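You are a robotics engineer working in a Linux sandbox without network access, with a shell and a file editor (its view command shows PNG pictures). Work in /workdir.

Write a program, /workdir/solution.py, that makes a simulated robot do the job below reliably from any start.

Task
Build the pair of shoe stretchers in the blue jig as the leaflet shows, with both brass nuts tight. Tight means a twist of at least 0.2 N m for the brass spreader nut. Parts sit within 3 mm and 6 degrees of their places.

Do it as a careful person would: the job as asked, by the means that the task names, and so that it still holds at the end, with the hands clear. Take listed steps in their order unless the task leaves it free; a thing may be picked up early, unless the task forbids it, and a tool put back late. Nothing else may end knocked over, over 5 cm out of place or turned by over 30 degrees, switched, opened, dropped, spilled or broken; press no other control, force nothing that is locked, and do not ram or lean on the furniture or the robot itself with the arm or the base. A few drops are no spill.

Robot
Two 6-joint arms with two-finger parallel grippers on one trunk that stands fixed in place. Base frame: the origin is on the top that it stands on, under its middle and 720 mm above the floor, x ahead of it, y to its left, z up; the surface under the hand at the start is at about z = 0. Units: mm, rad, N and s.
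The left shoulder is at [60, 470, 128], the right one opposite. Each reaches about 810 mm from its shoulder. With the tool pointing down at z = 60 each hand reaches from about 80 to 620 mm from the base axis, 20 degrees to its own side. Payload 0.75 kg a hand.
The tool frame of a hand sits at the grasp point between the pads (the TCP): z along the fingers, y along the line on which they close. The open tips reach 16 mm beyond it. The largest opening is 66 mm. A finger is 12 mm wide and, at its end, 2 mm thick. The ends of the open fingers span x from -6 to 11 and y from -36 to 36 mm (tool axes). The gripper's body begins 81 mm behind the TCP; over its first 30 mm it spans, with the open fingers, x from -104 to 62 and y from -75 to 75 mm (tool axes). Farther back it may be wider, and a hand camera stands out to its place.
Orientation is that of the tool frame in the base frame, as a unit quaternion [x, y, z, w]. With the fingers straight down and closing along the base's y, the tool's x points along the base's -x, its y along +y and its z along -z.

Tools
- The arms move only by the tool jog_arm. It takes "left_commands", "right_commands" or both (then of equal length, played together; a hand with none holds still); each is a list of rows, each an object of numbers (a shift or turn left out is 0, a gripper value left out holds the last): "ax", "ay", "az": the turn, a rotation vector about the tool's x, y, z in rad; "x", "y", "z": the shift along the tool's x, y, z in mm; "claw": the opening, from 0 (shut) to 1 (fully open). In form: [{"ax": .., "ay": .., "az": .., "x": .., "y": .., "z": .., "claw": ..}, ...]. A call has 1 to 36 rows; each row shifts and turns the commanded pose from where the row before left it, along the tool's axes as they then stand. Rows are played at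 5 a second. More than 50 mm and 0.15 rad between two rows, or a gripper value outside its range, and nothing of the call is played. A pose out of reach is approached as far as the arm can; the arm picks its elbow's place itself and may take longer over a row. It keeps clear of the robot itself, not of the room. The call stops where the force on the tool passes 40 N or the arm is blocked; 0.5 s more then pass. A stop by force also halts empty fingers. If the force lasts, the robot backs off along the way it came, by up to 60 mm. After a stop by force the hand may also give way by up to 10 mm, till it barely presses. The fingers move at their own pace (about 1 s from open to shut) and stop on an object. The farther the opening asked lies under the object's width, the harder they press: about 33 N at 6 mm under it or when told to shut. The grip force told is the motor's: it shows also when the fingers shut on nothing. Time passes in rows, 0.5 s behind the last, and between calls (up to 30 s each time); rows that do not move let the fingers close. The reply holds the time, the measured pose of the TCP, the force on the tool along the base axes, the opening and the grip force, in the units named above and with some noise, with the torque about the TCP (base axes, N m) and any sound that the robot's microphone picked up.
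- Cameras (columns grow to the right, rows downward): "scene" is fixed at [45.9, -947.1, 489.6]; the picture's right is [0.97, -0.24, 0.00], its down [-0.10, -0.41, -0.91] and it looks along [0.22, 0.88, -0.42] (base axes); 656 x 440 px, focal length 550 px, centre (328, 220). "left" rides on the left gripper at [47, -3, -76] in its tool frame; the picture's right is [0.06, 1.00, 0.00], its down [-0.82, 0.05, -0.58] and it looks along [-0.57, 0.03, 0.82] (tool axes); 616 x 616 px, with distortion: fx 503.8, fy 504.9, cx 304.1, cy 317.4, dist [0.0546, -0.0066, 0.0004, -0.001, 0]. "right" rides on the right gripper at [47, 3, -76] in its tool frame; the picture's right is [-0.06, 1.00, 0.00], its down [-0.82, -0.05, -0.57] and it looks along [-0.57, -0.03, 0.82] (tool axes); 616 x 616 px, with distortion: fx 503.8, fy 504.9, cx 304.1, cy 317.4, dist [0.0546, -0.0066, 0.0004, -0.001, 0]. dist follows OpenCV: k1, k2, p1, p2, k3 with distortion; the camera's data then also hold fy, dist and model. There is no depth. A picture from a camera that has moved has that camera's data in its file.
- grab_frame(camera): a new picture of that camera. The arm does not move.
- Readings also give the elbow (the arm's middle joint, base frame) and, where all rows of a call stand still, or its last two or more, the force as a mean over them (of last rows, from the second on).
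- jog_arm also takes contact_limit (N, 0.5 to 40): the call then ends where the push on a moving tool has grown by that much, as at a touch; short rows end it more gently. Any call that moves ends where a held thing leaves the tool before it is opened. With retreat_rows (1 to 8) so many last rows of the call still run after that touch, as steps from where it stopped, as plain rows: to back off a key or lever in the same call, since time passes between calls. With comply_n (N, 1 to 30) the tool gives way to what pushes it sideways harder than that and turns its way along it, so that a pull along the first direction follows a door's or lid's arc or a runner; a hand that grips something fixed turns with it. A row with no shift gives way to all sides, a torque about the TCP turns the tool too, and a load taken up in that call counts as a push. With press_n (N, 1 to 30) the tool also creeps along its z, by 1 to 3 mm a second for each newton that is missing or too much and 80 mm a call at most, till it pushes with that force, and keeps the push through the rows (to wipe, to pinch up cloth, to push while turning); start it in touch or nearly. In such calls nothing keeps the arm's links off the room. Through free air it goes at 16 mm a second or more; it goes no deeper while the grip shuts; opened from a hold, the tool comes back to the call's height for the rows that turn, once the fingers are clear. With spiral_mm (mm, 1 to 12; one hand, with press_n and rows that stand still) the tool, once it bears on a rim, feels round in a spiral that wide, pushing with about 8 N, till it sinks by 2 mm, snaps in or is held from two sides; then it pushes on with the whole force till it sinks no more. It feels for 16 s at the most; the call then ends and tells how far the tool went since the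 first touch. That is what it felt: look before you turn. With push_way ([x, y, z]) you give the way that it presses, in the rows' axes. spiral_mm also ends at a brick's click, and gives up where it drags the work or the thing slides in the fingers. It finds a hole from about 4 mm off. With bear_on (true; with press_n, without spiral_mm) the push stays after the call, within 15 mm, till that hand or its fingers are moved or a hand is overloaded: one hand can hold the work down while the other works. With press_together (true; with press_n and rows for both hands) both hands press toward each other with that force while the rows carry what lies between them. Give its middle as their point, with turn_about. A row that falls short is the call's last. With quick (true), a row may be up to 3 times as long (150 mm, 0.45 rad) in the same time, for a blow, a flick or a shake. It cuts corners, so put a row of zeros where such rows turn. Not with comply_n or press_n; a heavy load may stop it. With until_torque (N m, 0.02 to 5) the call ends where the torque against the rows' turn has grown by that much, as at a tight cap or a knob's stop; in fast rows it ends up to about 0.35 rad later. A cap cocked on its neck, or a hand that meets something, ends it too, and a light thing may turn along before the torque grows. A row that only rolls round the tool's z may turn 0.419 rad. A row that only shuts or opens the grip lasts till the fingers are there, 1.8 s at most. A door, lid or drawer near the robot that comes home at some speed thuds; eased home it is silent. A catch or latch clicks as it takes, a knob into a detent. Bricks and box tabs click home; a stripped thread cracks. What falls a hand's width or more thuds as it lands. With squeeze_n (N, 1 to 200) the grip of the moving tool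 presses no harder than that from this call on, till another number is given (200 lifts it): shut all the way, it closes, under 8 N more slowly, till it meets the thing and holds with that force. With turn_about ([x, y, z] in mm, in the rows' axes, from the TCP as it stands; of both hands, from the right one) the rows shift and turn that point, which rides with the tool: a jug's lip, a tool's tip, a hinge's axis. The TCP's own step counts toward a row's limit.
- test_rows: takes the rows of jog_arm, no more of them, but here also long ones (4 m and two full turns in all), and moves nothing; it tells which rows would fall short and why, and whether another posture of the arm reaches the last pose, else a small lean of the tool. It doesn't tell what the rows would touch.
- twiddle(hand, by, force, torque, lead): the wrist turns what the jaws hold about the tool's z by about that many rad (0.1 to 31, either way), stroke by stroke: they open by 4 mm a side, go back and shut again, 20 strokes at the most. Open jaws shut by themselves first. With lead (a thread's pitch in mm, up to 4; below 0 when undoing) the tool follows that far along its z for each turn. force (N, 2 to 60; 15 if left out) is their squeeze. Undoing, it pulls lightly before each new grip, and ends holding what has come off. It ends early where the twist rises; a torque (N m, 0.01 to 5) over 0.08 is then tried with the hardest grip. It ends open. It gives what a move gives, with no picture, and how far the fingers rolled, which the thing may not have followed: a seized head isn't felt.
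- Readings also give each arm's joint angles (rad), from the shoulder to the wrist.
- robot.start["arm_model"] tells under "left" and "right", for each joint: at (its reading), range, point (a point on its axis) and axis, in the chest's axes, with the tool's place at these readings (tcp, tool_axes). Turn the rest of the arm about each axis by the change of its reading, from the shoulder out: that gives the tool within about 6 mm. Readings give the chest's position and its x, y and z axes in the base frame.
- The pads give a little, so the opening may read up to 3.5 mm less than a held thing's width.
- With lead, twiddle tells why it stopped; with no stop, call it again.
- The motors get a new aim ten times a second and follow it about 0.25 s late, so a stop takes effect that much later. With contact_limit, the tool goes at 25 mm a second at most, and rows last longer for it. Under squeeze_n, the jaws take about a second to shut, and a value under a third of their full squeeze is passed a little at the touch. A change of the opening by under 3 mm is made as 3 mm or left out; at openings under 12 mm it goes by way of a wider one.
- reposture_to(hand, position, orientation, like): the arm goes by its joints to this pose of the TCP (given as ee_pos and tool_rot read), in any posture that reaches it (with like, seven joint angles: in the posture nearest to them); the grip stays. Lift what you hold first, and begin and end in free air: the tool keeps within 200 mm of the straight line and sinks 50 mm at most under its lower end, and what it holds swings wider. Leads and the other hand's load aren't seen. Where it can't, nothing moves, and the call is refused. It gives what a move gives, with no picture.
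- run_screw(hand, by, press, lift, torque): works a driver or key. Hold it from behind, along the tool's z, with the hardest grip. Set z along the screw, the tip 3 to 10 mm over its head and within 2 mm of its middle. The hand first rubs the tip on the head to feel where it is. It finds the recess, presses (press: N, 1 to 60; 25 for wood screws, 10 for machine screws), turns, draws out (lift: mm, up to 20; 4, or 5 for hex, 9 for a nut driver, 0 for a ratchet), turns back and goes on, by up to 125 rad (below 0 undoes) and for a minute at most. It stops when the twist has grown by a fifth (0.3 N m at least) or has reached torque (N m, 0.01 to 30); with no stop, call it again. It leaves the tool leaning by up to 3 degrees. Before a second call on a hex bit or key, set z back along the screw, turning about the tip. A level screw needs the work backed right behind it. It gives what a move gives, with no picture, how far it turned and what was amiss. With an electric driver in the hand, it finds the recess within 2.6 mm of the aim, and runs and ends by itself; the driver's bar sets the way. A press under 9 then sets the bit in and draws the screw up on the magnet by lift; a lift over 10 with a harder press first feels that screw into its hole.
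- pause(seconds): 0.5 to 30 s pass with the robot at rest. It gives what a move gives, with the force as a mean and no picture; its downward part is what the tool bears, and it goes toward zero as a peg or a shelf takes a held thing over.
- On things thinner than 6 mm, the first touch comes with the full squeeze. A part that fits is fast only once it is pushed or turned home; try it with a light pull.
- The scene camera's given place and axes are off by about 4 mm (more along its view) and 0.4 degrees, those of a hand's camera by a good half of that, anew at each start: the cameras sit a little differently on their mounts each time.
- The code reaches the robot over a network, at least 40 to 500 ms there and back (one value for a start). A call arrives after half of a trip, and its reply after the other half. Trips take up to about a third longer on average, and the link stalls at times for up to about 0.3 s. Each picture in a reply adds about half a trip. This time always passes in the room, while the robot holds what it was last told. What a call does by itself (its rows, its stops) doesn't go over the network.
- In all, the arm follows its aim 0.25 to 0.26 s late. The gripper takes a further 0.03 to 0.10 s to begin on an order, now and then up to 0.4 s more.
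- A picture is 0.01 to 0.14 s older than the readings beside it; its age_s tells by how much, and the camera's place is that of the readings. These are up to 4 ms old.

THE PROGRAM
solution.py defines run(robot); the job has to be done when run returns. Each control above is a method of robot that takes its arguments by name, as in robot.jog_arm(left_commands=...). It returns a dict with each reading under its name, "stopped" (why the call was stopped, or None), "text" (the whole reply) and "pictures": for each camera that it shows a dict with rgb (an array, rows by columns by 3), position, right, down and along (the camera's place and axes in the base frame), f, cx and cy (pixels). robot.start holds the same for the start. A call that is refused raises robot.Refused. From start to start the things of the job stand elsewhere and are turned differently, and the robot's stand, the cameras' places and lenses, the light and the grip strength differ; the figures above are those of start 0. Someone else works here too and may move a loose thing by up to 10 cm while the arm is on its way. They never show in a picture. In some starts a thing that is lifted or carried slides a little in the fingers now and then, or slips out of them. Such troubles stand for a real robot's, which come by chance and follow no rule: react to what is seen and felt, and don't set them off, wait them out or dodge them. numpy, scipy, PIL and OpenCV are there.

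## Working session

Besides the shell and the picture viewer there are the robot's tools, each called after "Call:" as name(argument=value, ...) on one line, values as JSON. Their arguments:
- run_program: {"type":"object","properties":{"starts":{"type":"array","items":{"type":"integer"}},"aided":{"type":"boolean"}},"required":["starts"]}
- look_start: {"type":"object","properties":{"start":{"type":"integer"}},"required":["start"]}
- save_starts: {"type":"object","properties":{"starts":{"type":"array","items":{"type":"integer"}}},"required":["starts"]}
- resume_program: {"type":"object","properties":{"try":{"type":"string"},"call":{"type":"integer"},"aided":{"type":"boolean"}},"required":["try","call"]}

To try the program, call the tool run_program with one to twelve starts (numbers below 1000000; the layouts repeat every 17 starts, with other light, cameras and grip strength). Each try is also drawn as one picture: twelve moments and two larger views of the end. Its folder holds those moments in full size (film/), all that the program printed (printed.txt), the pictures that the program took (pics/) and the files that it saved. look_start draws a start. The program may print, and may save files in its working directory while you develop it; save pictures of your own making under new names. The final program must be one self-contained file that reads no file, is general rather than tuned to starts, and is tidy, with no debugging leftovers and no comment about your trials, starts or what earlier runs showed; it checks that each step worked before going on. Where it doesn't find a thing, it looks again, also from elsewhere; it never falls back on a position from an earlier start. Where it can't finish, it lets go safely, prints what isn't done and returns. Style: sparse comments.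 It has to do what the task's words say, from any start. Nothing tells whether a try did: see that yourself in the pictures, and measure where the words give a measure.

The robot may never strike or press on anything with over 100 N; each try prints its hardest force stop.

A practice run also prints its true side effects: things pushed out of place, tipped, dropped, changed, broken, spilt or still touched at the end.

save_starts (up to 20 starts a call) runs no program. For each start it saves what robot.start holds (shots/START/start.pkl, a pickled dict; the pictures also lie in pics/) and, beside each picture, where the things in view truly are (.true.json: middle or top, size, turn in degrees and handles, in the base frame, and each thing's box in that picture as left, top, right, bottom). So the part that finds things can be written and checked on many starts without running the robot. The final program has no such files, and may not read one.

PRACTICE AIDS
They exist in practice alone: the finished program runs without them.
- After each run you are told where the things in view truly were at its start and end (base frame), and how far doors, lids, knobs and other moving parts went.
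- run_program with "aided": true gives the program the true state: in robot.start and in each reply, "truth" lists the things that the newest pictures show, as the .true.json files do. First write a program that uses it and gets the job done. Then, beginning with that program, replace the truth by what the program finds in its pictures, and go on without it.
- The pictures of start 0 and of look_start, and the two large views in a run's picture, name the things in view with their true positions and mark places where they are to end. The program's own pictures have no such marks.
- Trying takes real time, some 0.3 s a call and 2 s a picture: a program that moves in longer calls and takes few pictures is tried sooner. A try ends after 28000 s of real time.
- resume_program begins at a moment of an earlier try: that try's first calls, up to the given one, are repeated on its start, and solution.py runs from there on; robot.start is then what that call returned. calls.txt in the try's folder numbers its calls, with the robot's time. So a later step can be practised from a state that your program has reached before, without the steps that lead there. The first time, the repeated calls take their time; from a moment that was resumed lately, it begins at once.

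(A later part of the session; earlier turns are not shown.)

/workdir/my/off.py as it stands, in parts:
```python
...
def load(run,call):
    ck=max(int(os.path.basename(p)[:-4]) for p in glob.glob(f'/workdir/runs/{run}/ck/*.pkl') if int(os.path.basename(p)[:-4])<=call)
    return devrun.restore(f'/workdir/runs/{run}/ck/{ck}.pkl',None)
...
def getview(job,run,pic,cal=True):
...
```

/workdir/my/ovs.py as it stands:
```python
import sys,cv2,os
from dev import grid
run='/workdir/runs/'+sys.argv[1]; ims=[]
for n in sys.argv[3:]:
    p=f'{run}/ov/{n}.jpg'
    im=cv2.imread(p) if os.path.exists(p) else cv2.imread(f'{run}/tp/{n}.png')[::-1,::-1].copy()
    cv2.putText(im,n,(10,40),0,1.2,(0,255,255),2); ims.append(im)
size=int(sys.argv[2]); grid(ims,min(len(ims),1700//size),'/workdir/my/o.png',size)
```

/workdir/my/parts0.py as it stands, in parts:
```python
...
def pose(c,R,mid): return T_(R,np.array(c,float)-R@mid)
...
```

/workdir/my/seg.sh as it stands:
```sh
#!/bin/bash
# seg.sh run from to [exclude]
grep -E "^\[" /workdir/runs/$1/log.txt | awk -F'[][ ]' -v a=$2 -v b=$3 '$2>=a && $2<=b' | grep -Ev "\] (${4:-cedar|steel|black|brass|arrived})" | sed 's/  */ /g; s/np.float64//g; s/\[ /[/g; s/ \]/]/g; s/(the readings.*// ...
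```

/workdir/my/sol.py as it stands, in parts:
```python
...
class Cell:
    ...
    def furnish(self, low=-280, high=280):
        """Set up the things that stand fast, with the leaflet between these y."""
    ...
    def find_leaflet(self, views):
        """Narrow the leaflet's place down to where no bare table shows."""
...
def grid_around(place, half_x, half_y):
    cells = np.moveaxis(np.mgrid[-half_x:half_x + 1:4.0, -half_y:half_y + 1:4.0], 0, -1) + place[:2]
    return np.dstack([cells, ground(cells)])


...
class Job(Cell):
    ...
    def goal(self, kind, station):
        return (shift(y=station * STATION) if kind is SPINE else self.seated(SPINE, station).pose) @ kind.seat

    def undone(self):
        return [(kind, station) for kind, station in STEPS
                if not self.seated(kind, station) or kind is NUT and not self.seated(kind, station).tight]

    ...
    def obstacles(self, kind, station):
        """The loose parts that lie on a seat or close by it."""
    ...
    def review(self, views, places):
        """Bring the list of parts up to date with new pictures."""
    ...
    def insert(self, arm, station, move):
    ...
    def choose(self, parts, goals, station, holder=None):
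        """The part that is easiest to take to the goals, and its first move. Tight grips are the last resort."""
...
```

```bash
cd /workdir/my; cat >> off.py <<'E'
def upgrade(job):
    for k,v in dict(failures=[],counted=12,searches=1,unsure=[]).items(): job.__dict__.setdefault(k,v)
    for a in job.arms: a.__dict__.setdefault('width',0)
    for p in job.parts+[a.load for a in job.arms if a.load]:
        for k,v in dict(looks=0,misses=0,tight=False).items(): p.__dict__.setdefault(k,v)
    return job
E
cat > t18.py <<'E'
from off import *
import dev
sol.LOG=lambda *a: print(*a)
job=upgrade(load('018_start10',1011)); job.furnish()
t=time.time()
kind,st=job.undone()[0]; print(kind.name,st, [ (p.kind.name) for p in job.obstacles(kind,st)])
loose=[p for p in job.parts if p.kind is kind and not p.station]
part,move=job.choose(loose,job.goal(kind,st)@kind.twins,st); print(time.time()-t, move.cost,move.width,move.before,move.final)
part,move=job.choose(loose,None,st); print(time.time()-t, move.cost,move.width,move.before,move.final,move.pose[:3,3])
views=[getview(job,'018_start10',p) for p in range(407,434)]
t=time.time()
job.find_leaflet(views); job.review(views,grid_around(np.array([-20, 0]), 280, 520)); print(time.time()-t,len(job.parts))
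job.parts=[]
job.review(views,grid_around(np.array([-20, 0]), 280, 520)); print(time.time()-t,len(job.parts))
for p in job.parts: print(p.kind.name,p.station,p.place)
E
python3 t18.py 2>&1 | cut -c1-170
```

```text
right toe half -1 []
no grip takes the right toe half to its place 1.2
plan right toe half 34.2 213 [(0, 1, 1196), (184, 1, 1196), (184, 1, 493), (246, 1, 493), (246, 1, 777), (1, 1, 777)]
3.699219226837158 34.20864 44.5 50.5 False
no grip takes the right toe half to its place 1.2
plan right toe half 18.3 23 [(0, 1, 1196), (20, 1, 1196)]
5.051409006118774 18.329044 44.5 50.5 False [  62. -234.   11.]
review spine 1 [-15.75  55.92  49.7 ] 0.69 0.63 [ 0.06 -0.1   0.04 -0.    0.01 -0.07]
review spine -1 [-15.26 -55.84  49.7 ] 0.73 0.8 [ 0.11  0.15 -0.    0.   -0.01 -0.07]
review left toe half 1 [74.32 82.97 42.91] 0.97 0.9 [-0.02 -0.02 -0.1   0.02 -0.03  0.02]
review left toe half -1 [ 74.95 -29.55  41.84] 0.96 0.83 [0.   0.01 0.02 0.03 0.   0.  ]
review right toe half 1 [74.5  30.2  42.24] 0.95 0.79 [ 0.05 -0.06 -0.32 -0.08  0.07 -0.03]
review right toe half None [  59.54 -130.57   24.75] 0.93 1.0 [ 0.  0. -0.  0.  0. -0.]
review heel block None [ -60.47 -186.45   32.92] 0.96 1.0 [-0.08 -0.19 -0.4  -0.3   0.1   0.17]
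review heel block None [ -95.95 -351.35   32.76] 0.94 1.0 [-0.03 -0.2  -0.32 -0.26  0.06 -0.09]
review wedge None [ 22.26 441.4   14.43] 0.86 1.0 [ 0.02  0.05 -0.   -0.25 -0.02  0.1 ]
review wedge None [ -6.32 379.29  25.35] 0.85 1.0 [ 0.03 -0.1  -0.01 -0.4  -0.02 -0.2 ]
review nut None [-194.43 -331.77    7.11] 0.89 1.0 [-0.01  0.   -0.01 -0.03 -0.02  1.49]
review nut None [-72.23 414.32  18.08] 0.86 1.0 [-0.04 -0.04 -0.06 -0.38  0.18 -0.36]
4.775285005569458 12
cedar [ -60. -184.   18.] 0.87 0.96 heel block
cedar [  40. -132.   18.] 0.86 0.92 right toe half
cedar [-100. -352.   18.] 0.84 0.94 heel block
cedar [ 84. -32.  32.] 0.78 0.95 left toe half
cedar [56. 84. 32.] 0.77 0.95 left toe half
cedar [56. 28. 32.] 0.77 0.94 right toe half
steel [ 56. -64.  32.] 0.82 0.51 spine
steel [ 20.  444.   17.7] 0.64 0.32 spine
steel [ 24. -64.  42.] 0.64 0.49 spine
black [ 20.  444.    7.7] 0.87 0.86 wedge
black [ -4. 380.  18.] 0.85 0.85 wedge
brass [-196.  -332.     7.7] 0.73 0.89 nut
brass [-72. 408.  18.] 0.62 0.85 nut
32.40815806388855 10
heel block None [ -60.37 -186.57   32.56]
right toe half None [  59.54 -130.57   24.74]
heel block None [ -95.94 -351.28   32.46]
left toe half None [ 74.96 -29.54  41.87]
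left toe half None [74.29 82.96 42.84]
right toe half None [74.5  30.21 42.31]
wedge None [ 22.23 441.45  14.34]
wedge None [ -6.3  379.27  25.32]
nut None [-194.47 -331.72    7.08]
nut None [-72.21 414.28  18.03]
```

```bash
cd /workdir; cat > solution.py <<'E'
import sys; sys.path.insert(0,'/workdir/my'); import devrun
def run(robot): devrun.run(robot,t=2300,trouble=10)
E
```

```text
(no output)
```

Call:
run_program(starts=[0,4,6,7,12,14])

```text
start 0: the program ran to its end; ended at 1291 s after 704 calls; force stops 0; side effects: none; picture: runs/019_start0/film.png
truly, at the start (base frame, mm): stretcher spine middle [343.0, 175.0, 39.0], turned -90.0 degrees; cedar toe half middle [363.0, -459.0, 17.0], turned -119.0 degrees; cedar toe half middle [407.0, -166.0, 27.0], turned -90.0 degrees; cedar heel block middle [233.0, -163.0, 32.0], turned -89.0 degrees; spreader wedge middle [461.0, 449.0, 13.0], turned 66.0 degrees; stretcher spine middle [424.0, 259.0, 39.0], turned -93.0 degrees; cedar toe half middle [407.0, -368.0, 27.0], turned -90.0 degrees; cedar toe half middle [407.0, -301.0, 27.0], turned -90.0 degrees; cedar heel block middle [244.0, -281.0, 32.0], turned -65.0 degrees; spreader wedge middle [349.0, 413.0, 24.0], turned 116.0 degrees; brass spreader nut middle [237.0, -342.0, 17.0], turned 92.0 degrees; stretcher jig middle [348.0, 0.0, 18.0], turned -90.0 degrees; stretcher board middle [348.0, 0.0, 11.0], turned -90.0 degrees; leaflet middle [636.0, -12.0, 133.0], turned -89.0 degrees
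truly, at the end (base frame, mm): stretcher spine middle [332.0, -55.0, 50.0], turned -90.0 degrees; cedar toe half middle [422.0, -29.0, 42.0], turned -90.0 degrees; cedar toe half middle [423.0, 29.0, 42.0], turned -90.0 degrees; cedar heel block middle [253.0, 56.0, 46.0], turned -90.0 degrees; spreader wedge middle [399.0, -55.0, 53.0], turned -90.0 degrees; stretcher spine middle [333.0, 56.0, 50.0], turned -90.0 degrees; cedar toe half middle [423.0, 81.0, 42.0], turned -90.0 degrees; cedar toe half middle [422.0, -81.0, 42.0], turned -90.0 degrees; cedar heel block middle [252.0, -55.0, 46.0], turned -89.0 degrees; spreader wedge middle [400.0, 55.0, 53.0], turned 90.0 degrees; brass spreader nut middle [400.0, 56.0, 73.0], turned 166.0 degrees; brass spreader nut middle [399.0, -55.0, 73.0], turned 155.0 degrees; stretcher jig middle [348.0, 0.0, 18.0], turned -90.0 degrees; stretcher board middle [348.0, 0.0, 11.0], turned -90.0 degrees

start 4: the program ran to its end; ended at 1432 s after 845 calls; force stops 0; side effects: none; picture: runs/019_start4/film.png
truly, at the start (base frame, mm): stretcher spine middle [343.0, 175.0, 39.0], turned -90.0 degrees; cedar toe half middle [407.0, -233.0, 27.0], turned -90.0 degrees; cedar toe half middle [407.0, -166.0, 27.0], turned -90.0 degrees; cedar heel block middle [239.0, -157.0, 32.0], turned 39.0 degrees; spreader wedge middle [410.0, 334.0, 24.0], turned 17.0 degrees; stretcher spine middle [343.0, 270.0, 39.0], turned -90.0 degrees; cedar toe half middle [457.0, -454.0, 22.0], turned 158.0 degrees; cedar toe half middle [407.0, -301.0, 27.0], turned -90.0 degrees; cedar heel block middle [198.0, -273.0, 32.0], turned -118.0 degrees; spreader wedge middle [517.0, 379.0, 13.0], turned -10.0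 degrees; brass spreader nut middle [74.0, 136.0, 6.0], turned -35.0 degrees; brass spreader nut middle [211.0, -395.0, 17.0], turned 26.0 degrees; stretcher jig middle [348.0, 0.0, 18.0], turned -90.0 degrees; stretcher board middle [348.0, 0.0, 11.0], turned -90.0 degrees; leaflet middle [621.0, 44.0, 133.0], turned -89.0 degrees
truly, at the end (base frame, mm): stretcher spine middle [332.0, -56.0, 50.0], turned -90.0 degrees; cedar toe half middle [423.0, 80.0, 42.0], turned -91.0 degrees; cedar toe half middle [423.0, 28.0, 42.0], turned -90.0 degrees; cedar heel block middle [253.0, 56.0, 46.0], turned -91.0 degrees; spreader wedge middle [401.0, 55.0, 53.0], turned 88.0 degrees; stretcher spine middle [334.0, 55.0, 50.0], turned -91.0 degrees; cedar toe half middle [421.0, -30.0, 42.0], turned -90.0 degrees; cedar toe half middle [422.0, -82.0, 42.0], turned -90.0 degrees; cedar heel block middle [252.0, -55.0, 46.0], turned -90.0 degrees; spreader wedge middle [399.0, -56.0, 53.0], turned -90.0 degrees; brass spreader nut middle [401.0, 54.0, 73.0], turned 49.0 degrees; brass spreader nut middle [399.0, -56.0, 73.0], turned 132.0 degrees; stretcher jig middle [348.0, 0.0, 18.0], turned -90.0 degrees; stretcher board middle [348.0, 0.0, 11.0], turned -90.0 degrees; leaflet middle [621.0, 44.0, 133.0], turned -89.0 degrees

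start 6: the program ran to its end; ended at 1200 s after 737 calls; force stops 0; side effects: none; picture: runs/019_start6/film.png
truly, at the start (base frame, mm): stretcher spine middle [343.0, 175.0, 39.0], turned -90.0 degrees; cedar toe half middle [407.0, -233.0, 27.0], turned -90.0 degrees; cedar toe half middle [407.0, -166.0, 27.0], turned -90.0 degrees; cedar heel block middle [234.0, -172.0, 32.0], turned -111.0 degrees; spreader wedge middle [465.0, 365.0, 24.0], turned -111.0 degrees; stretcher spine middle [343.0, 270.0, 39.0], turned -90.0 degrees; cedar toe half middle [407.0, -368.0, 27.0], turned -90.0 degrees; cedar toe half middle [407.0, -301.0, 27.0], turned -90.0 degrees; cedar heel block middle [207.0, -288.0, 32.0], turned 75.0 degrees; spreader wedge middle [414.0, 376.0, 24.0], turned -89.0 degrees; brass spreader nut middle [232.0, 428.0, 12.0], turned -64.0 degrees; brass spreader nut middle [292.0, -401.0, 17.0], turned 30.0 degrees; stretcher jig middle [348.0, 0.0, 18.0], turned -90.0 degrees; stretcher board middle [348.0, 0.0, 11.0], turned -90.0 degrees; leaflet middle [618.0, 40.0, 133.0], turned -91.0 degrees
truly, at the end (base frame, mm): stretcher spine middle [333.0, -55.0, 50.0], turned -90.0 degrees; cedar toe half middle [422.0, 82.0, 42.0], turned -90.0 degrees; cedar toe half middle [423.0, 30.0, 42.0], turned -90.0 degrees; cedar heel block middle [253.0, 56.0, 46.0], turned -90.0 degrees; spreader wedge middle [399.0, -55.0, 53.0], turned 90.0 degrees; stretcher spine middle [333.0, 56.0, 50.0], turned -90.0 degrees; cedar toe half middle [422.0, -29.0, 42.0], turned -90.0 degrees; cedar toe half middle [422.0, -81.0, 42.0], turned -90.0 degrees; cedar heel block middle [252.0, -55.0, 46.0], turned -91.0 degrees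; spreader wedge middle [400.0, 56.0, 53.0], turned -90.0 degrees; brass spreader nut middle [400.0, 56.0, 73.0], turned 109.0 degrees; brass spreader nut middle [400.0, -55.0, 73.0], turned 93.0 degrees; stretcher jig middle [348.0, 0.0, 18.0], turned -90.0 degrees; stretcher board middle [348.0, 0.0, 11.0], turned -90.0 degrees

start 7: the program ran to its end; ended at 1500 s after 797 calls; force stops 0; side effects: none; picture: runs/019_start7/film.png
truly, at the start (base frame, mm): stretcher spine middle [343.0, 175.0, 39.0], turned -90.0 degrees; cedar toe half middle [407.0, -233.0, 27.0], turned -90.0 degrees; cedar toe half middle [407.0, -166.0, 27.0], turned -90.0 degrees; cedar heel block middle [278.0, -260.0, 32.0], turned 119.0 degrees; spreader wedge middle [544.0, 382.0, 15.0], turned 71.0 degrees; stretcher spine middle [347.0, 301.0, 39.0], turned -102.0 degrees; cedar toe half middle [345.0, -470.0, 17.0], turned 103.0 degrees; cedar toe half middle [407.0, -301.0, 27.0], turned -90.0 degrees; cedar heel block middle [146.0, -313.0, 22.0], turned 10.0 degrees; spreader wedge middle [408.0, 455.0, 15.0], turned -170.0 degrees; brass spreader nut middle [210.0, 212.0, 17.0], turned -178.0 degrees; brass spreader nut middle [155.0, -128.0, 6.0], turned 145.0 degrees; stretcher jig middle [348.0, 0.0, 18.0], turned -90.0 degrees; stretcher board middle [348.0, 0.0, 11.0], turned -90.0 degrees; leaflet middle [637.0, -23.0, 133.0], turned -90.0 degrees
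truly, at the end (base frame, mm): stretcher spine middle [333.0, -55.0, 50.0], turned -90.0 degrees; cedar toe half middle [423.0, 82.0, 42.0], turned -90.0 degrees; cedar toe half middle [424.0, 30.0, 42.0], turned -90.0 degrees; cedar heel block middle [254.0, 56.0, 46.0], turned -90.0 degrees; stretcher spine middle [334.0, 56.0, 50.0], turned -90.0 degrees; cedar toe half middle [422.0, -30.0, 42.0], turned -91.0 degrees; cedar toe half middle [422.0, -82.0, 42.0], turned -90.0 degrees; cedar heel block middle [253.0, -54.0, 46.0], turned -90.0 degrees; spreader wedge middle [400.0, 56.0, 53.0], turned -90.0 degrees; brass spreader nut middle [401.0, 56.0, 73.0], turned -81.0 degrees; stretcher jig middle [348.0, 0.0, 18.0], turned -90.0 degrees; stretcher board middle [348.0, 0.0, 11.0], turned -90.0 degrees

start 12: the program ran to its end; ended at 1735 s after 939 calls; force stops 0; side effects: none; picture: runs/019_start12/film.png
truly, at the start (base frame, mm): stretcher spine middle [343.0, 175.0, 39.0], turned -90.0 degrees; cedar toe half middle [407.0, -233.0, 27.0], turned -90.0 degrees; cedar toe half middle [407.0, -166.0, 27.0], turned -90.0 degrees; cedar heel block middle [279.0, -244.0, 32.0], turned 55.0 degrees; spreader wedge middle [421.0, 410.0, 24.0], turned -107.0 degrees; stretcher spine middle [441.0, 259.0, 39.0], turned 92.0 degrees; cedar toe half middle [355.0, -464.0, 20.0], turned 137.0 degrees; cedar toe half middle [466.0, -452.0, 23.0], turned -161.0 degrees; cedar heel block middle [233.0, -418.0, 32.0], turned -43.0 degrees; spreader wedge middle [293.0, 446.0, 13.0], turned -62.0 degrees; brass spreader nut middle [148.0, 218.0, 6.0], turned 161.0 degrees; brass spreader nut middle [285.0, -309.0, 17.0], turned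 24.0 degrees; stretcher jig middle [348.0, 0.0, 18.0], turned -90.0 degrees; stretcher board middle [348.0, 0.0, 11.0], turned -90.0 degrees; leaflet middle [620.0, -14.0, 133.0], turned -91.0 degrees
truly, at the end (base frame, mm): stretcher spine middle [333.0, -55.0, 50.0], turned -90.0 degrees; cedar toe half middle [422.0, 83.0, 42.0], turned -90.0 degrees; cedar toe half middle [423.0, 30.0, 42.0], turned -90.0 degrees; cedar heel block middle [253.0, 56.0, 46.0], turned -90.0 degrees; spreader wedge middle [400.0, 56.0, 53.0], turned 90.0 degrees; stretcher spine middle [333.0, 56.0, 50.0], turned -90.0 degrees; cedar toe half middle [423.0, -29.0, 42.0], turned -90.0 degrees; cedar toe half middle [422.0, -83.0, 41.0], turned -90.0 degrees; cedar heel block middle [253.0, -55.0, 46.0], turned -90.0 degrees; spreader wedge middle [401.0, -56.0, 53.0], turned 86.0 degrees; brass spreader nut middle [400.0, 56.0, 73.0], turned -105.0 degrees; brass spreader nut middle [400.0, -55.0, 73.0], turned 79.0 degrees; stretcher jig middle [348.0, 0.0, 18.0], turned -90.0 degrees; stretcher board middle [348.0, 0.0, 11.0], turned -90.0 degrees

start 14: the program ran to its end; ended at 1738 s after 970 calls; force stops 4, the hardest at 58 N; side effects: tree wedge is still touched; tree nut is still touched; picture: runs/019_start14/film.png
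truly, at the start (base frame, mm): stretcher spine middle [343.0, 175.0, 39.0], turned -90.0 degrees; cedar toe half middle [407.0, -233.0, 27.0], turned -90.0 degrees; cedar toe half middle [407.0, -166.0, 27.0], turned -90.0 degrees; cedar heel block middle [216.0, -330.0, 32.0], turned -79.0 degrees; spreader wedge middle [457.0, 436.0, 19.0], turned 163.0 degrees; stretcher spine middle [343.0, 270.0, 39.0], turned -90.0 degrees; cedar toe half middle [327.0, -449.0, 23.0], turned -163.0 degrees; cedar toe half middle [420.0, -475.0, 19.0], turned -152.0 degrees; cedar heel block middle [184.0, -261.0, 28.0], turned 102.0 degrees; spreader wedge middle [478.0, 313.0, 24.0], turned -103.0 degrees; brass spreader nut middle [127.0, -180.0, 6.0], turned 138.0 degrees; stretcher jig middle [348.0, 0.0, 18.0], turned -90.0 degrees; stretcher board middle [348.0, 0.0, 11.0], turned -90.0 degrees; leaflet middle [618.0, 10.0, 133.0], turned -90.0 degrees
truly, at the end (base frame, mm): stretcher spine middle [48.0, -159.0, 30.0], turned -115.0 degrees; cedar toe half middle [422.0, 83.0, 42.0], turned -89.0 degrees; cedar toe half middle [423.0, 30.0, 42.0], turned -88.0 degrees; cedar heel block middle [124.0, 4.0, 21.0], turned -90.0 degrees; spreader wedge middle [399.0, 56.0, 53.0], turned 94.0 degrees; stretcher spine middle [333.0, 56.0, 50.0], turned -90.0 degrees; cedar toe half middle [141.0, -173.0, 23.0], turned -117.0 degrees; cedar toe half middle [119.0, -221.0, 21.0], turned -115.0 degrees; cedar heel block middle [253.0, 56.0, 46.0], turned -90.0 degrees; spreader wedge middle [108.0, -187.0, 34.0], turned -115.0 degrees; brass spreader nut middle [400.0, 56.0, 73.0], turned -99.0 degrees; brass spreader nut middle [108.0, -188.0, 54.0], turned 150.0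 degrees; stretcher jig middle [348.0, 0.0, 18.0], turned -90.0 degrees; stretcher board middle [348.0, 0.0, 11.0], turned -90.0 degrees
END too many troubles
```

```bash
cd /workdir/my; cp -r src src_019
for s in 0 4 6 7 12 14; do echo == $s; grep -E "TROUBLE|BLOCKED|STOPPED|NUT|DONE|END|slid|instead|cluttered|short|cpu" /workdir/runs/019_start$s/log.txt | cut -c1-150; done
```

```text
== 0
[128 p55 t282] instead 0.67 ('spine', array([-14.73,  55.03,  51.92]))
[157 p63 t347] instead 0.64 ('spine', array([-14.97, -55.64,  53.68]))
[185 p68 t420] TROUBLE the grip on the left toe half has failed
[195 p71 t439] instead 0.42 ('left toe half', array([-199.19,  139.21,   16.54]))
[211 p75 t480] STOPPED jog_arm stopped in row 7 (left hand): the force on the tool changed by as much as was asked; the commanded pose now lies on the
[541 p125 t1044] NUT True 6 -0.5261296340187158
[682 p133 t1242] NUT True 6 -0.5285315958253705
[704 p142 t1291] DONE []
[704 p142 t1291] cpu 95.38664729
== 4
[137 p56 t272] instead 0.76 ('spine', array([-14.95,  54.73,  50.31]))
[177 p66 t345] instead 0.62 ('spine', array([-15.82, -54.75,  53.76]))
[185 p70 t370] instead 0.52 ('left toe half', array([  20.69, -227.73,   26.48]))
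[307 p97 t602] BLOCKED
[341 p104 t664] BLOCKED
[617 p136 t1084] NUT True 7 -0.6072696008866671
[695 p153 t1227] TROUBLE the hand does not come to rest round the nut
[823 p156 t1380] NUT True 6 0.6827657393238695
[845 p165 t1432] DONE []
[845 p165 t1432] cpu 102.724910494
== 6
[111 p49 t219] slid 0 0 0.69
[120 p52 t235] slid 0 0 0.7
[138 p57 t263] instead 0.68 ('spine', array([-15.53,  55.38,  51.65]))
[171 p66 t326] instead 0.7 ('spine', array([-14.79, -55.43,  50.43]))
[283 p92 t539] slid 0 0 0.84
[554 p129 t945] NUT True 6 -0.4536171801736657
[569 p133 t972] STOPPED jog_arm stopped in row 6 (right hand): the held thing left the tool; the commanded pose is now the measured one
[569 p133 t972] TROUBLE the right arm was stopped on its way
[715 p141 t1157] NUT True 6 -0.4703583944251335
[737 p150 t1200] DONE []
[737 p150 t1200] cpu 84.802865126
== 7
[113 p50 t249] slid 0 0 0.67
[131 p56 t280] instead 0.74 ('spine', array([-14.99,  54.84,  50.23]))
[160 p64 t343] instead 0.74 ('spine', array([-15.41, -55.61,  50.  ]))
[170 p67 t372] slid 0 0 0.94
[190 p71 t419] slid -0.25 10 0.7
[344 p110 t712] slid 0 0 0.92
[382 p118 t796] slid 0 5 0.72
[415 p126 t875] slid 0 0 0.92
[419 p128 t880] slid 0 0 0.9
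[626 p154 t1227] NUT True 6 -0.500532121366561
[775 p162 t1444] NUT True 6 -0.47339564357103825
[797 p171 t1500] DONE []
[797 p171 t1500] cpu 116.152938373
== 12
[143 p57 t308] instead 0.73 ('spine', array([-14.33,  55.56,  50.03]))
[173 p63 t368] STOPPED jog_arm stopped in row 4 (left hand): the force on the tool changed by as much as was asked; the commanded pose now lies on the
[173 p63 t368] BLOCKED
[204 p71 t429] instead 0.73 ('spine', array([-15.  , -55.71,  49.97]))
[229 p78 t494] instead 0.93 ('left toe half', array([-244.83,   66.86,   18.1 ]))
[412 p117 t862] TROUBLE the grip on the wedge has failed
[422 p120 t879] instead 0.0 None
[439 p125 t915] BLOCKED
[634 p145 t1218] NUT True 6 -0.45166406219267685
[659 p152 t1272] STOPPED jog_arm stopped in row 3 (right hand): the force on the tool changed by as much as was asked; the commanded pose now lies on 
[659 p152 t1272] BLOCKED
[776 p157 t1467] TROUBLE the hand does not come to rest round the nut
[798 p160 t1515] TROUBLE the hand does not come to rest round the nut
[917 p163 t1682] NUT True 5 0.40744983578191807
[939 p172 t1735] DONE []
[939 p172 t1735] cpu 95.490599009
== 14
[126 p54 t257] instead 0.75 ('spine', array([-15.24,  54.35,  50.3 ]))
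[154 p62 t311] instead 0.65 ('spine', array([-14.65, -55.5 ,  53.42]))
[612 p136 t1057] NUT True 6 -0.5204734696442443
[637 p144 t1103] STOPPED jog_arm stopped in row 3 (right hand): the force on the tool changed by as much as was asked; the commanded pose now lies on 
[637 p144 t1103] BLOCKED
[759 p147 t1255] TROUBLE the grip on the nut has failed
[769 p150 t1270] instead 0.75 ('left toe half', array([96.32,  2.05, 45.88]))
[769 p150 t1270] instead 0.67 ('right toe half', array([108.15, -50.06,  45.94]))
[769 p150 t1270] instead 0.0 None
[771 p151 t1306] cluttered
[777 p154 t1318] instead 0.3 ('wedge', array([ 71.19, -47.34,  46.83]))
[783 p157 t1333] instead 0.79 ('nut', array([ 80.18, -29.49,  78.01]))
[792 p161 t1366] TROUBLE the right arm is held up by something
[797 p162 t1384] cluttered
[809 p168 t1410] instead 0.94 ('heel block', array([-63.69, -61.53,  50.37]))
[809 p168 t1410] instead 0.87 ('left toe half', array([96.36,  1.82, 46.09]))
[889 p207 t1547] instead 0.29 ('spine', array([ 14.57, -44.02,  53.19]))
[889 p207 t1547] instead 0.83 ('left toe half', array([96.12,  2.19, 45.69]))
[916 p214 t1630] instead 0.95 ('heel block', array([-223.58,    4.29,   21.68]))
[931 p218 t1674] TROUBLE the grip on the nut has failed
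[953 p223 t1718] TROUBLE the right arm is held up by something
[956 p223 t1721] STOPPED jog_arm stopped in row 4 (right hand): the force on the tool passed its limit at 41 N (the readings are from after the stop);
[956 p223 t1721] TROUBLE the right arm was stopped on its way
[959 p223 t1726] TROUBLE the right arm is held up by something
[962 p223 t1729] STOPPED jog_arm stopped in row 3 (right hand): the force on the tool passed its limit at 48 N (the readings are from after the stop);
[962 p223 t1729] TROUBLE the right arm was stopped on its way
[967 p224 t1734] STOPPED jog_arm stopped in row 2 (right hand): the force on the tool passed its limit at 58 N (the readings are from after the stop);
[967 p224 t1734] TROUBLE the right arm was stopped on its way
[970 p224 t1738] STOPPED jog_arm stopped in row 5 (right hand): the force on the tool passed its limit at 42 N (the readings are from after the stop);
[970 p224 t1738] TROUBLE the right arm was stopped on its way
[970 p224 t1738] END too many troubles
[970 p224 t1738] cpu 263.739469392
```

View /workdir/runs/019_start7/film.png

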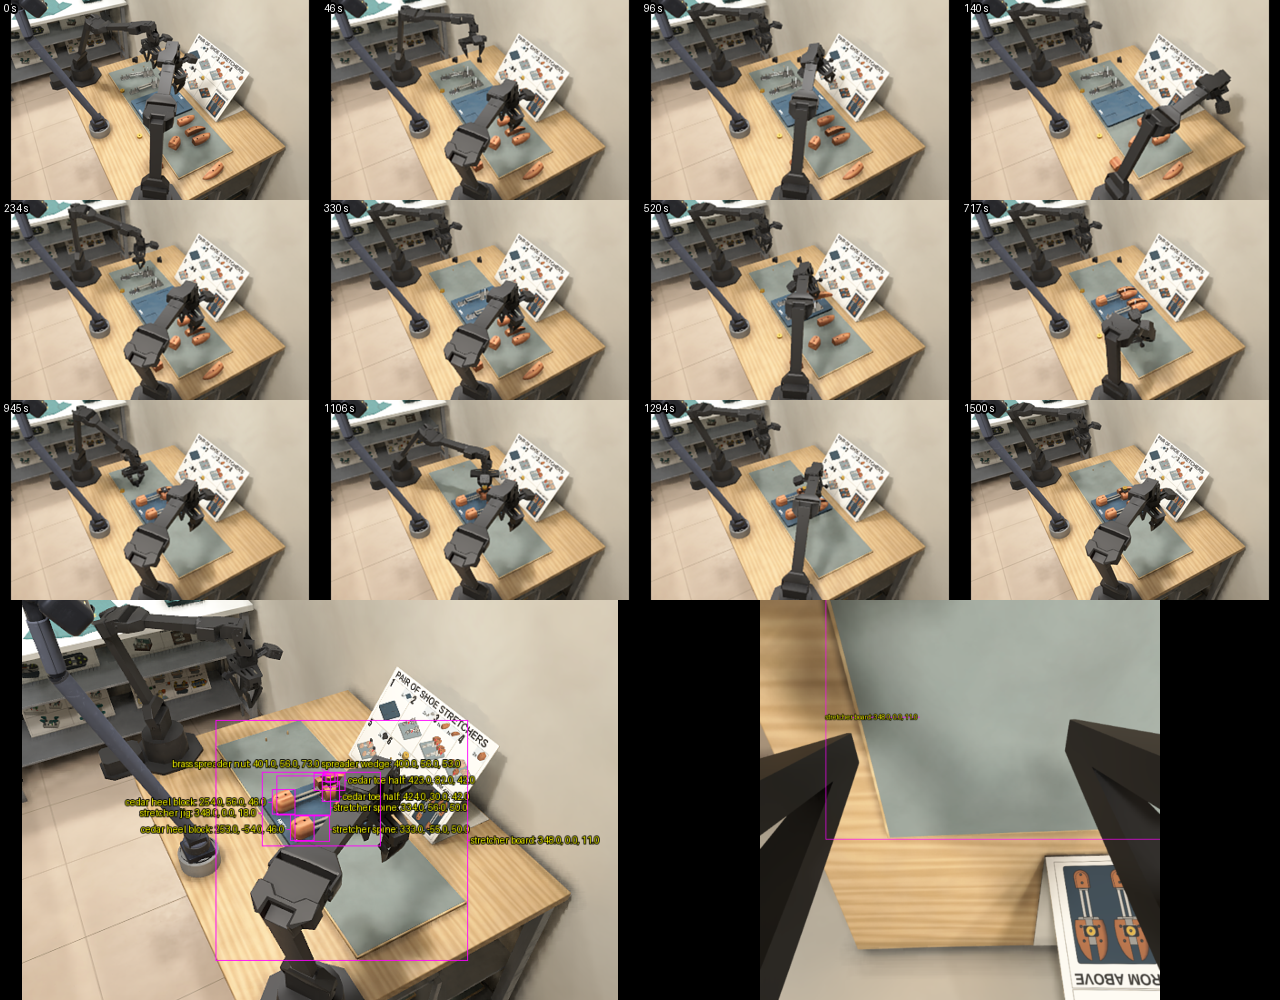

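```bash
cd /workdir/my; W=130 ./seg.sh 019_start14 613 760 'cedar|steel|black|brass|xarrived' | grep -v "twist 0.5" | sed 's/\(arrived [a-z]* [0-9.]* \[[^]]*\]\).*/\1/' | head -100
```

```text
[613 p136 t1059] arrived left 1.0 [0.2 -0.6 -1.7]
[614 p136 t1062] arrived left 1.0 [0.2 1. 2.3]
[616 p137 t1067] arrived left 1.0 [-1.1 -0.4 -3.1]
[618 p138 t1070] arrived left 1.0 [-1.3 0.7 -0.3]
[619 p139 t1070] review spine 1 [-14.8 54.97 50.5] 0.53 0.29 [-0.51 0.37 0. -0. 0. -0.14]
[619 p139 t1070] review spine -1 [-14.47 -55.19 50.5] 0.6 0.25 [0.15 0.02 -0.02 0. -0.01 0.09]
[619 p139 t1070] review left toe half 1 [75.37 82.51 41.95] 0.97 0.7 [-1.06 0.48 0.84 -0.18 0.05 -0.01]
[619 p139 t1070] review left toe half -1 [75.64 -29.5 42.] 0.94 0.59 [0.04 0.81 0.98 -0.04 0.26 -0.07]
[619 p139 t1070] review right toe half 1 [75.84 29.43 41.78] 0.96 0.65 [-1.56 -0.18 0.96 0.29 0.07 0.94]
[619 p139 t1070] review heel block -1 [-95.07 -54.98 46.91] 0.97 0.31 [0.15 0.09 -0.37 0.13 0.11 -0.19]
[619 p139 t1070] review nut 1 [52.3 55.16 73.29] 0.89 0.55 [-0.54 0.85 0.54 -0.08 -0.69 0.12]
[619 p139 t1070] -- nut -1
[619 p139 t1070] plan nut 0.5 58 [(0, 1, 1), (1, 1, 1)]
[620 p139 t1075] arrived left 1.0 [-2.2 -1.9 -1.6]
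[621 p139 t1079] arrived right 1.0 [0.5 0.6 -3.]
[622 p140 t1079] confirm nut 0.84 0.6 0.1 0
[623 p140 t1080] arrived right 1.0 [-1.6 0. 1.1]
[624 p140 t1082] arrived right 1.0 [2.6 0.3 0.]
[624 p140 t1082] settle 1 [2.84 0.33 0.03]
[625 p140 t1085] arrived right 0.5 [-0.2 0.2 0.2]
[625 p140 t1085] settle 2 [-0.01 0.13 0.24]
[626 p140 t1086] arrived right 0 [0.1 0.7 0.9]
[626 p140 t1086] at grip [[0.34 0.7 0.9]]
[627 p140 t1087] gripped 24.6 25.4
[628 p140 t1089] arrived right 1.0 [1.3 2. 2.1]
[629 p141 t1089] load 0.78 [-0.22 -0.09 -0.15 0.29 -1.69 0.21] 24.6
[629 p141 t1089] -- nut -1
[629 p141 t1089] plan nut 0.0 2 [(0, 1, 0), (1, 1, 0)]
[630 p141 t1095] arrived right 1.0 [-3.8 2.1 4.]
[631 p142 t1095] load 0.72 [0.07 -0.03 0.03 0.17 0.82 -0.12] 24.6
[631 p142 t1095] spine 0.53 [-0.12 -0.07 -0.01 -0. 0.01 -0.06]
[631 p142 t1095] miss [-3.83 1.29 25.88] slack [-0.08 0.17 0.02]
[632 p142 t1097] arrived right 1.0 [-0.8 -0.6 -3.4]
[632 p142 t1097] settle 1 [-0.78 -0.83 -3.43]
[633 p142 t1099] arrived right 0.5 [0. -0.5 -1.]
[633 p142 t1099] settle 2 [0.08 -0.56 -1.01]
[634 p143 t1099] load 0.71 [0. 0. 0. -0.25 -1.09 0.11] 24.6
[634 p143 t1099] miss [0.11 -0.98 -1.35] slack [-0.15 0.23 -0.07]
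[635 p143 t1102] arrived right 0.3333333333333333 [0.1 0.6 1.4]
[635 p143 t1102] settle 3 [0.09 0.54 1.6]
[636 p144 t1102] load 0.72 [0. -0.01 -0. -0.33 0.45 -0.2] 24.6
[636 p144 t1102] miss [0.06 -0.18 1.37] slack [-0.05 0.25 -0.12]
[637 p144 t1103] STOPPED jog_arm stopped in row 3 (right hand): the force on the tool changed by as much as was asked; the command
[637 p144 t1103] touch
[637 p144 t1103] down [0.38 0.77 11.39]
[637 p144 t1103] BLOCKED
[638 p144 t1105] arrived right 1.0 [0.2 0.5 0.5]
[638 p144 t1105] -- nut -1
[638 p144 t1105] plan nut 0.0 3 [(0, 1, 0), (1, 1, 0)]
[639 p144 t1106] arrived right 1.0 [-1.2 -1.7 9.4]
[640 p145 t1106] load 0.72 [0.01 0. 0. -0.04 -0.8 0.12] 24.6
[640 p145 t1106] spine 0.51 [0.05 -0.61 -0.02 0. 0.01 -0.2]
[640 p145 t1106] miss [-1.33 -1.59 30.79] slack [-0.06 0.1 -0.09]
[641 p145 t1109] arrived right 1.0 [-0.3 0.5 3.2]
[641 p145 t1109] settle 1 [-0.16 0.54 3.46]
[642 p146 t1109] load 0.72 [-0.02 -0.01 -0.01 0.18 0.41 0.11] 24.6
[642 p146 t1109] miss [-0.08 -0.24 3.3] slack [-0.05 0.24 -0.01]
[643 p146 t1110] arrived right 0 [-0.2 1.3 1.7]
[643 p146 t1110] down [-0.25 1.29 6.48]
[644 p146 t1111] arrived right 0 [-0.4 -0.5 0.5]
[646 p146 t1114] arrived right 1.0 [-0.9 -1.3 -2.4]
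[648 p147 t1115] SET nut -1 0.79 0.8 [-0.19 0.18 0.] [-0.22 -0.11 1.3 0.73 -0.06 -0.05]
[648 p147 t1115] -- nut -1
[649 p147 t1120] arrived right 1.0 [-0.5 0.6 -9.1]
[651 p147 t1123] arrived right 1.0 [-3. 6.7 11.4]
[651 p147 t1123] settle 1 [-2.94 6.69 11.39]
[652 p147 t1125] arrived right 0.5 [2.6 -3.1 -6.3]
[652 p147 t1125] settle 2 [2.65 -3.15 -6.34]
[653 p147 t1127] arrived right 0.3333333333333333 [2.4 -3.4 -4.8]
[653 p147 t1127] settle 3 [2.47 -3.43 -4.83]
[654 p147 t1130] arrived right 0.25 [1.8 -3.7 -4.5]
[654 p147 t1130] settle 4 [1.87 -3.72 -4.48]
[655 p147 t1132] arrived right 0.25 [2. -3.6 -2.8]
[655 p147 t1132] settle 5 [2.07 -3.6 -2.8]
[656 p147 t1134] arrived right 0.25 [0.2 -3.2 -3.9]
[656 p147 t1134] settle 6 [0.26 -3.23 -3.9]
[657 p147 t1136] arrived right 0.25 [1.1 -2.2 -2.9]
[657 p147 t1136] settle 7 [1.15 -2.29 -2.9]
[658 p147 t1138] arrived right 0.25 [0.9 -1.2 -2.2]
[658 p147 t1138] settle 8 [0.94 -1.27 -2.19]
[659 p147 t1140] arrived right 0.25 [0.4 -1.6 -1.1]
[659 p147 t1140] settle 9 [0.45 -1.66 -1.07]
[660 p147 t1141] straddle [0.45 -1.66 -1.07] 4.88888657500361 24.6
[661 p147 t1142] arrived right 0 [-0.7 -0.4 -1.9]
[673 p147 t1154] arrived right 0 [-0. -0.1 0.1]
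[676 p147 t1159] straddle [0.7 0.39 -2.79] 3.9829228698849732 24.2
[677 p147 t1160] arrived right 0 [1. 0.8 1.1]
[689 p147 t1172] arrived right 0 [-0. 0.2 -0.1]
[692 p147 t1178] arrived right 0.25 [0.7 -0.4 -1.3]
[692 p147 t1178] settle 10 [0.82 -0.45 -1.25]
[693 p147 t1179] straddle [0.82 -0.45 -1.25] 4.0809402083703645 25.0
[694 p147 t1180] arrived right 0 [0.1 0.4 -1.8]
[706 p147 t1192] arrived right 0 [0.2 0.6 0.1]
[709 p147 t1197] straddle [-0. 1.03 -2.96] 3.1523617297059303 25.0
[710 p147 t1198] arrived right 0 [0.2 0.9 0.9]
[722 p147 t1209] arrived right 0 [0.1 0.3 -0.3]
[725 p147 t1216] arrived right 0.25 [0.2 0. -0.6]
[725 p147 t1216] settle 11 [0.3 -0.01 -0.63]
[726 p147 t1217] straddle [0.3 -0.01 -0.63] 3.6285106455214873 24.2
[727 p147 t1218] arrived right 0 [0.1 0.3 -1.3]
```

```bash
cd /workdir/my; W=130 ./seg.sh 019_start14 650 760 | grep "twist" | awk '{printf "%s %s/%s/%s(%s %s)\n",$1,$5,$6,$8,$9,$10}' | tr '\n' ' ' | fold -w 220; python3 ovs.py 019_start14 420 143 144 145 146 147 148 149 150
```

```text
[662 0.5/0.15/24.2([0.3 0.3]) [663 0.5/0.12/24.2([0.3 0.4]) [664 0.5/0.14/24.2([0.2 0.3]) [665 0.5/0.12/24.2([0.3 0.3]) [666 0.5/0.14/24.2([0.4 0.3]) [667 0.5/0.13/24.2([0.5 0.3]) [668 0.5/0.12/24.2([0.5 0.3]) [669 0.5/0
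.15/24.2([0.6 0.2]) [670 0.5/0.11/24.2([0.6 0.1]) [671 0.5/0.12/24.2([0.5 -0.]) [672 0.5/0.17/24.2([0.4 -0.]) [678 0.5/0.12/24.2([0.2 -0.5]) [679 0.5/0.12/24.2([0.1 -1.1]) [680 0.5/0.14/24.2([-0.2 -1.5]) [681 0.5/0.15/24
.2([-0.5 -1.9]) [682 0.5/0.16/24.2([-1.2 -1.6]) [683 0.5/0.16/24.2([-1.7 -1.4]) [684 0.5/0.14/24.2([-2.1 -0.9]) [685 0.5/0.18/24.2([-2.2 -0.6]) [686 0.5/0.17/24.2([-1.9 0.1]) [687 0.5/0.13/24.2([-1.5 0.3]) [688 0.5/0.12/
24.2([-1.2 0.2]) [695 0.5/0.12/25.0([0.1 -0.3]) [696 0.5/0.17/25.0([0.1 -0.6]) [697 0.5/0.13/25.0([0. -1.]) [698 0.5/0.14/25.0([-0.3 -1.]) [699 0.5/0.16/25.0([-0.5 -0.9]) [700 0.5/0.11/25.0([-0.6 -0.7]) [701 0.5/0.14/25.
0([-0.8 -0.5]) [702 0.5/0.14/25.0([-0.8 -0.2]) [703 0.5/0.12/25.0([-0.6 -0.1]) [704 0.5/0.15/25.0([-0.3 0.1]) [705 0.5/0.12/25.0([-0.1 -0.]) [711 0.5/0.11/25.0([0. -0.3]) [712 0.5/0.13/25.0([-0.2 -1.7]) [713 0.5/0.16/25.
0([-0.3 -1.8]) [714 0.5/0.12/25.0([-0.5 -1.9]) [715 0.5/0.09/25.0([-0.7 -1.7]) [716 0.5/0.11/25.0([-0.9 -1.6]) [717 0.5/0.14/25.0([-1. -1.2]) [718 0.5/0.13/25.0([-1. -1.1]) [719 0.5/0.15/25.0([-1.1 -0.8]) [720 0.5/0.12/2
5.0([-1. -0.6]) [721 0.5/0.15/24.6([-0.6 -0.3]) [728 0.5/0.14/24.2([0.2 -0.3]) [729 0.5/0.13/24.2([0.1 -0.5]) [730 0.5/0.12/24.2([0.2 -0.6]) [731 0.5/0.15/24.2([-0.1 -0.8]) [732 0.5/0.12/24.2([-0.3 -0.7]) [733 0.5/0.13/2
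4.2([-0.5 -0.5]) [734 0.5/0.18/24.2([-0.6 -0.2]) [735 0.5/0.14/24.2([-0.6 -0.]) [736 0.5/0.14/24.2([-0.6 0.1]) [737 0.5/0.13/24.2([-0.4 0.2]) [738 0.5/0.14/24.2([-0.1 0.2]) [744 0.5/0.12/24.6([0.1 -0.9]) [745 0.5/0.16/24
.6([0.1 -1.6]) [746 0.5/0.13/24.6([-0.3 -2.4]) [747 0.5/0.16/24.2([-0.8 -2.5]) [748 0.5/0.15/24.2([-1.9 -2.7]) [749 0.5/0.13/24.2([-2.6 -2.1]) [750 0.5/0.12/24.2([-3.2 -1.1]) [751 0.5/0.16/24.2([-3.5 -0.3]) [752 0.5/0.13
/24.2([-3.2 0.1]) [753 0.5/0.13/24.2([-2.7 0.1]) [754 0.5/0.11/24.2([-1.8 0.1]) 
```

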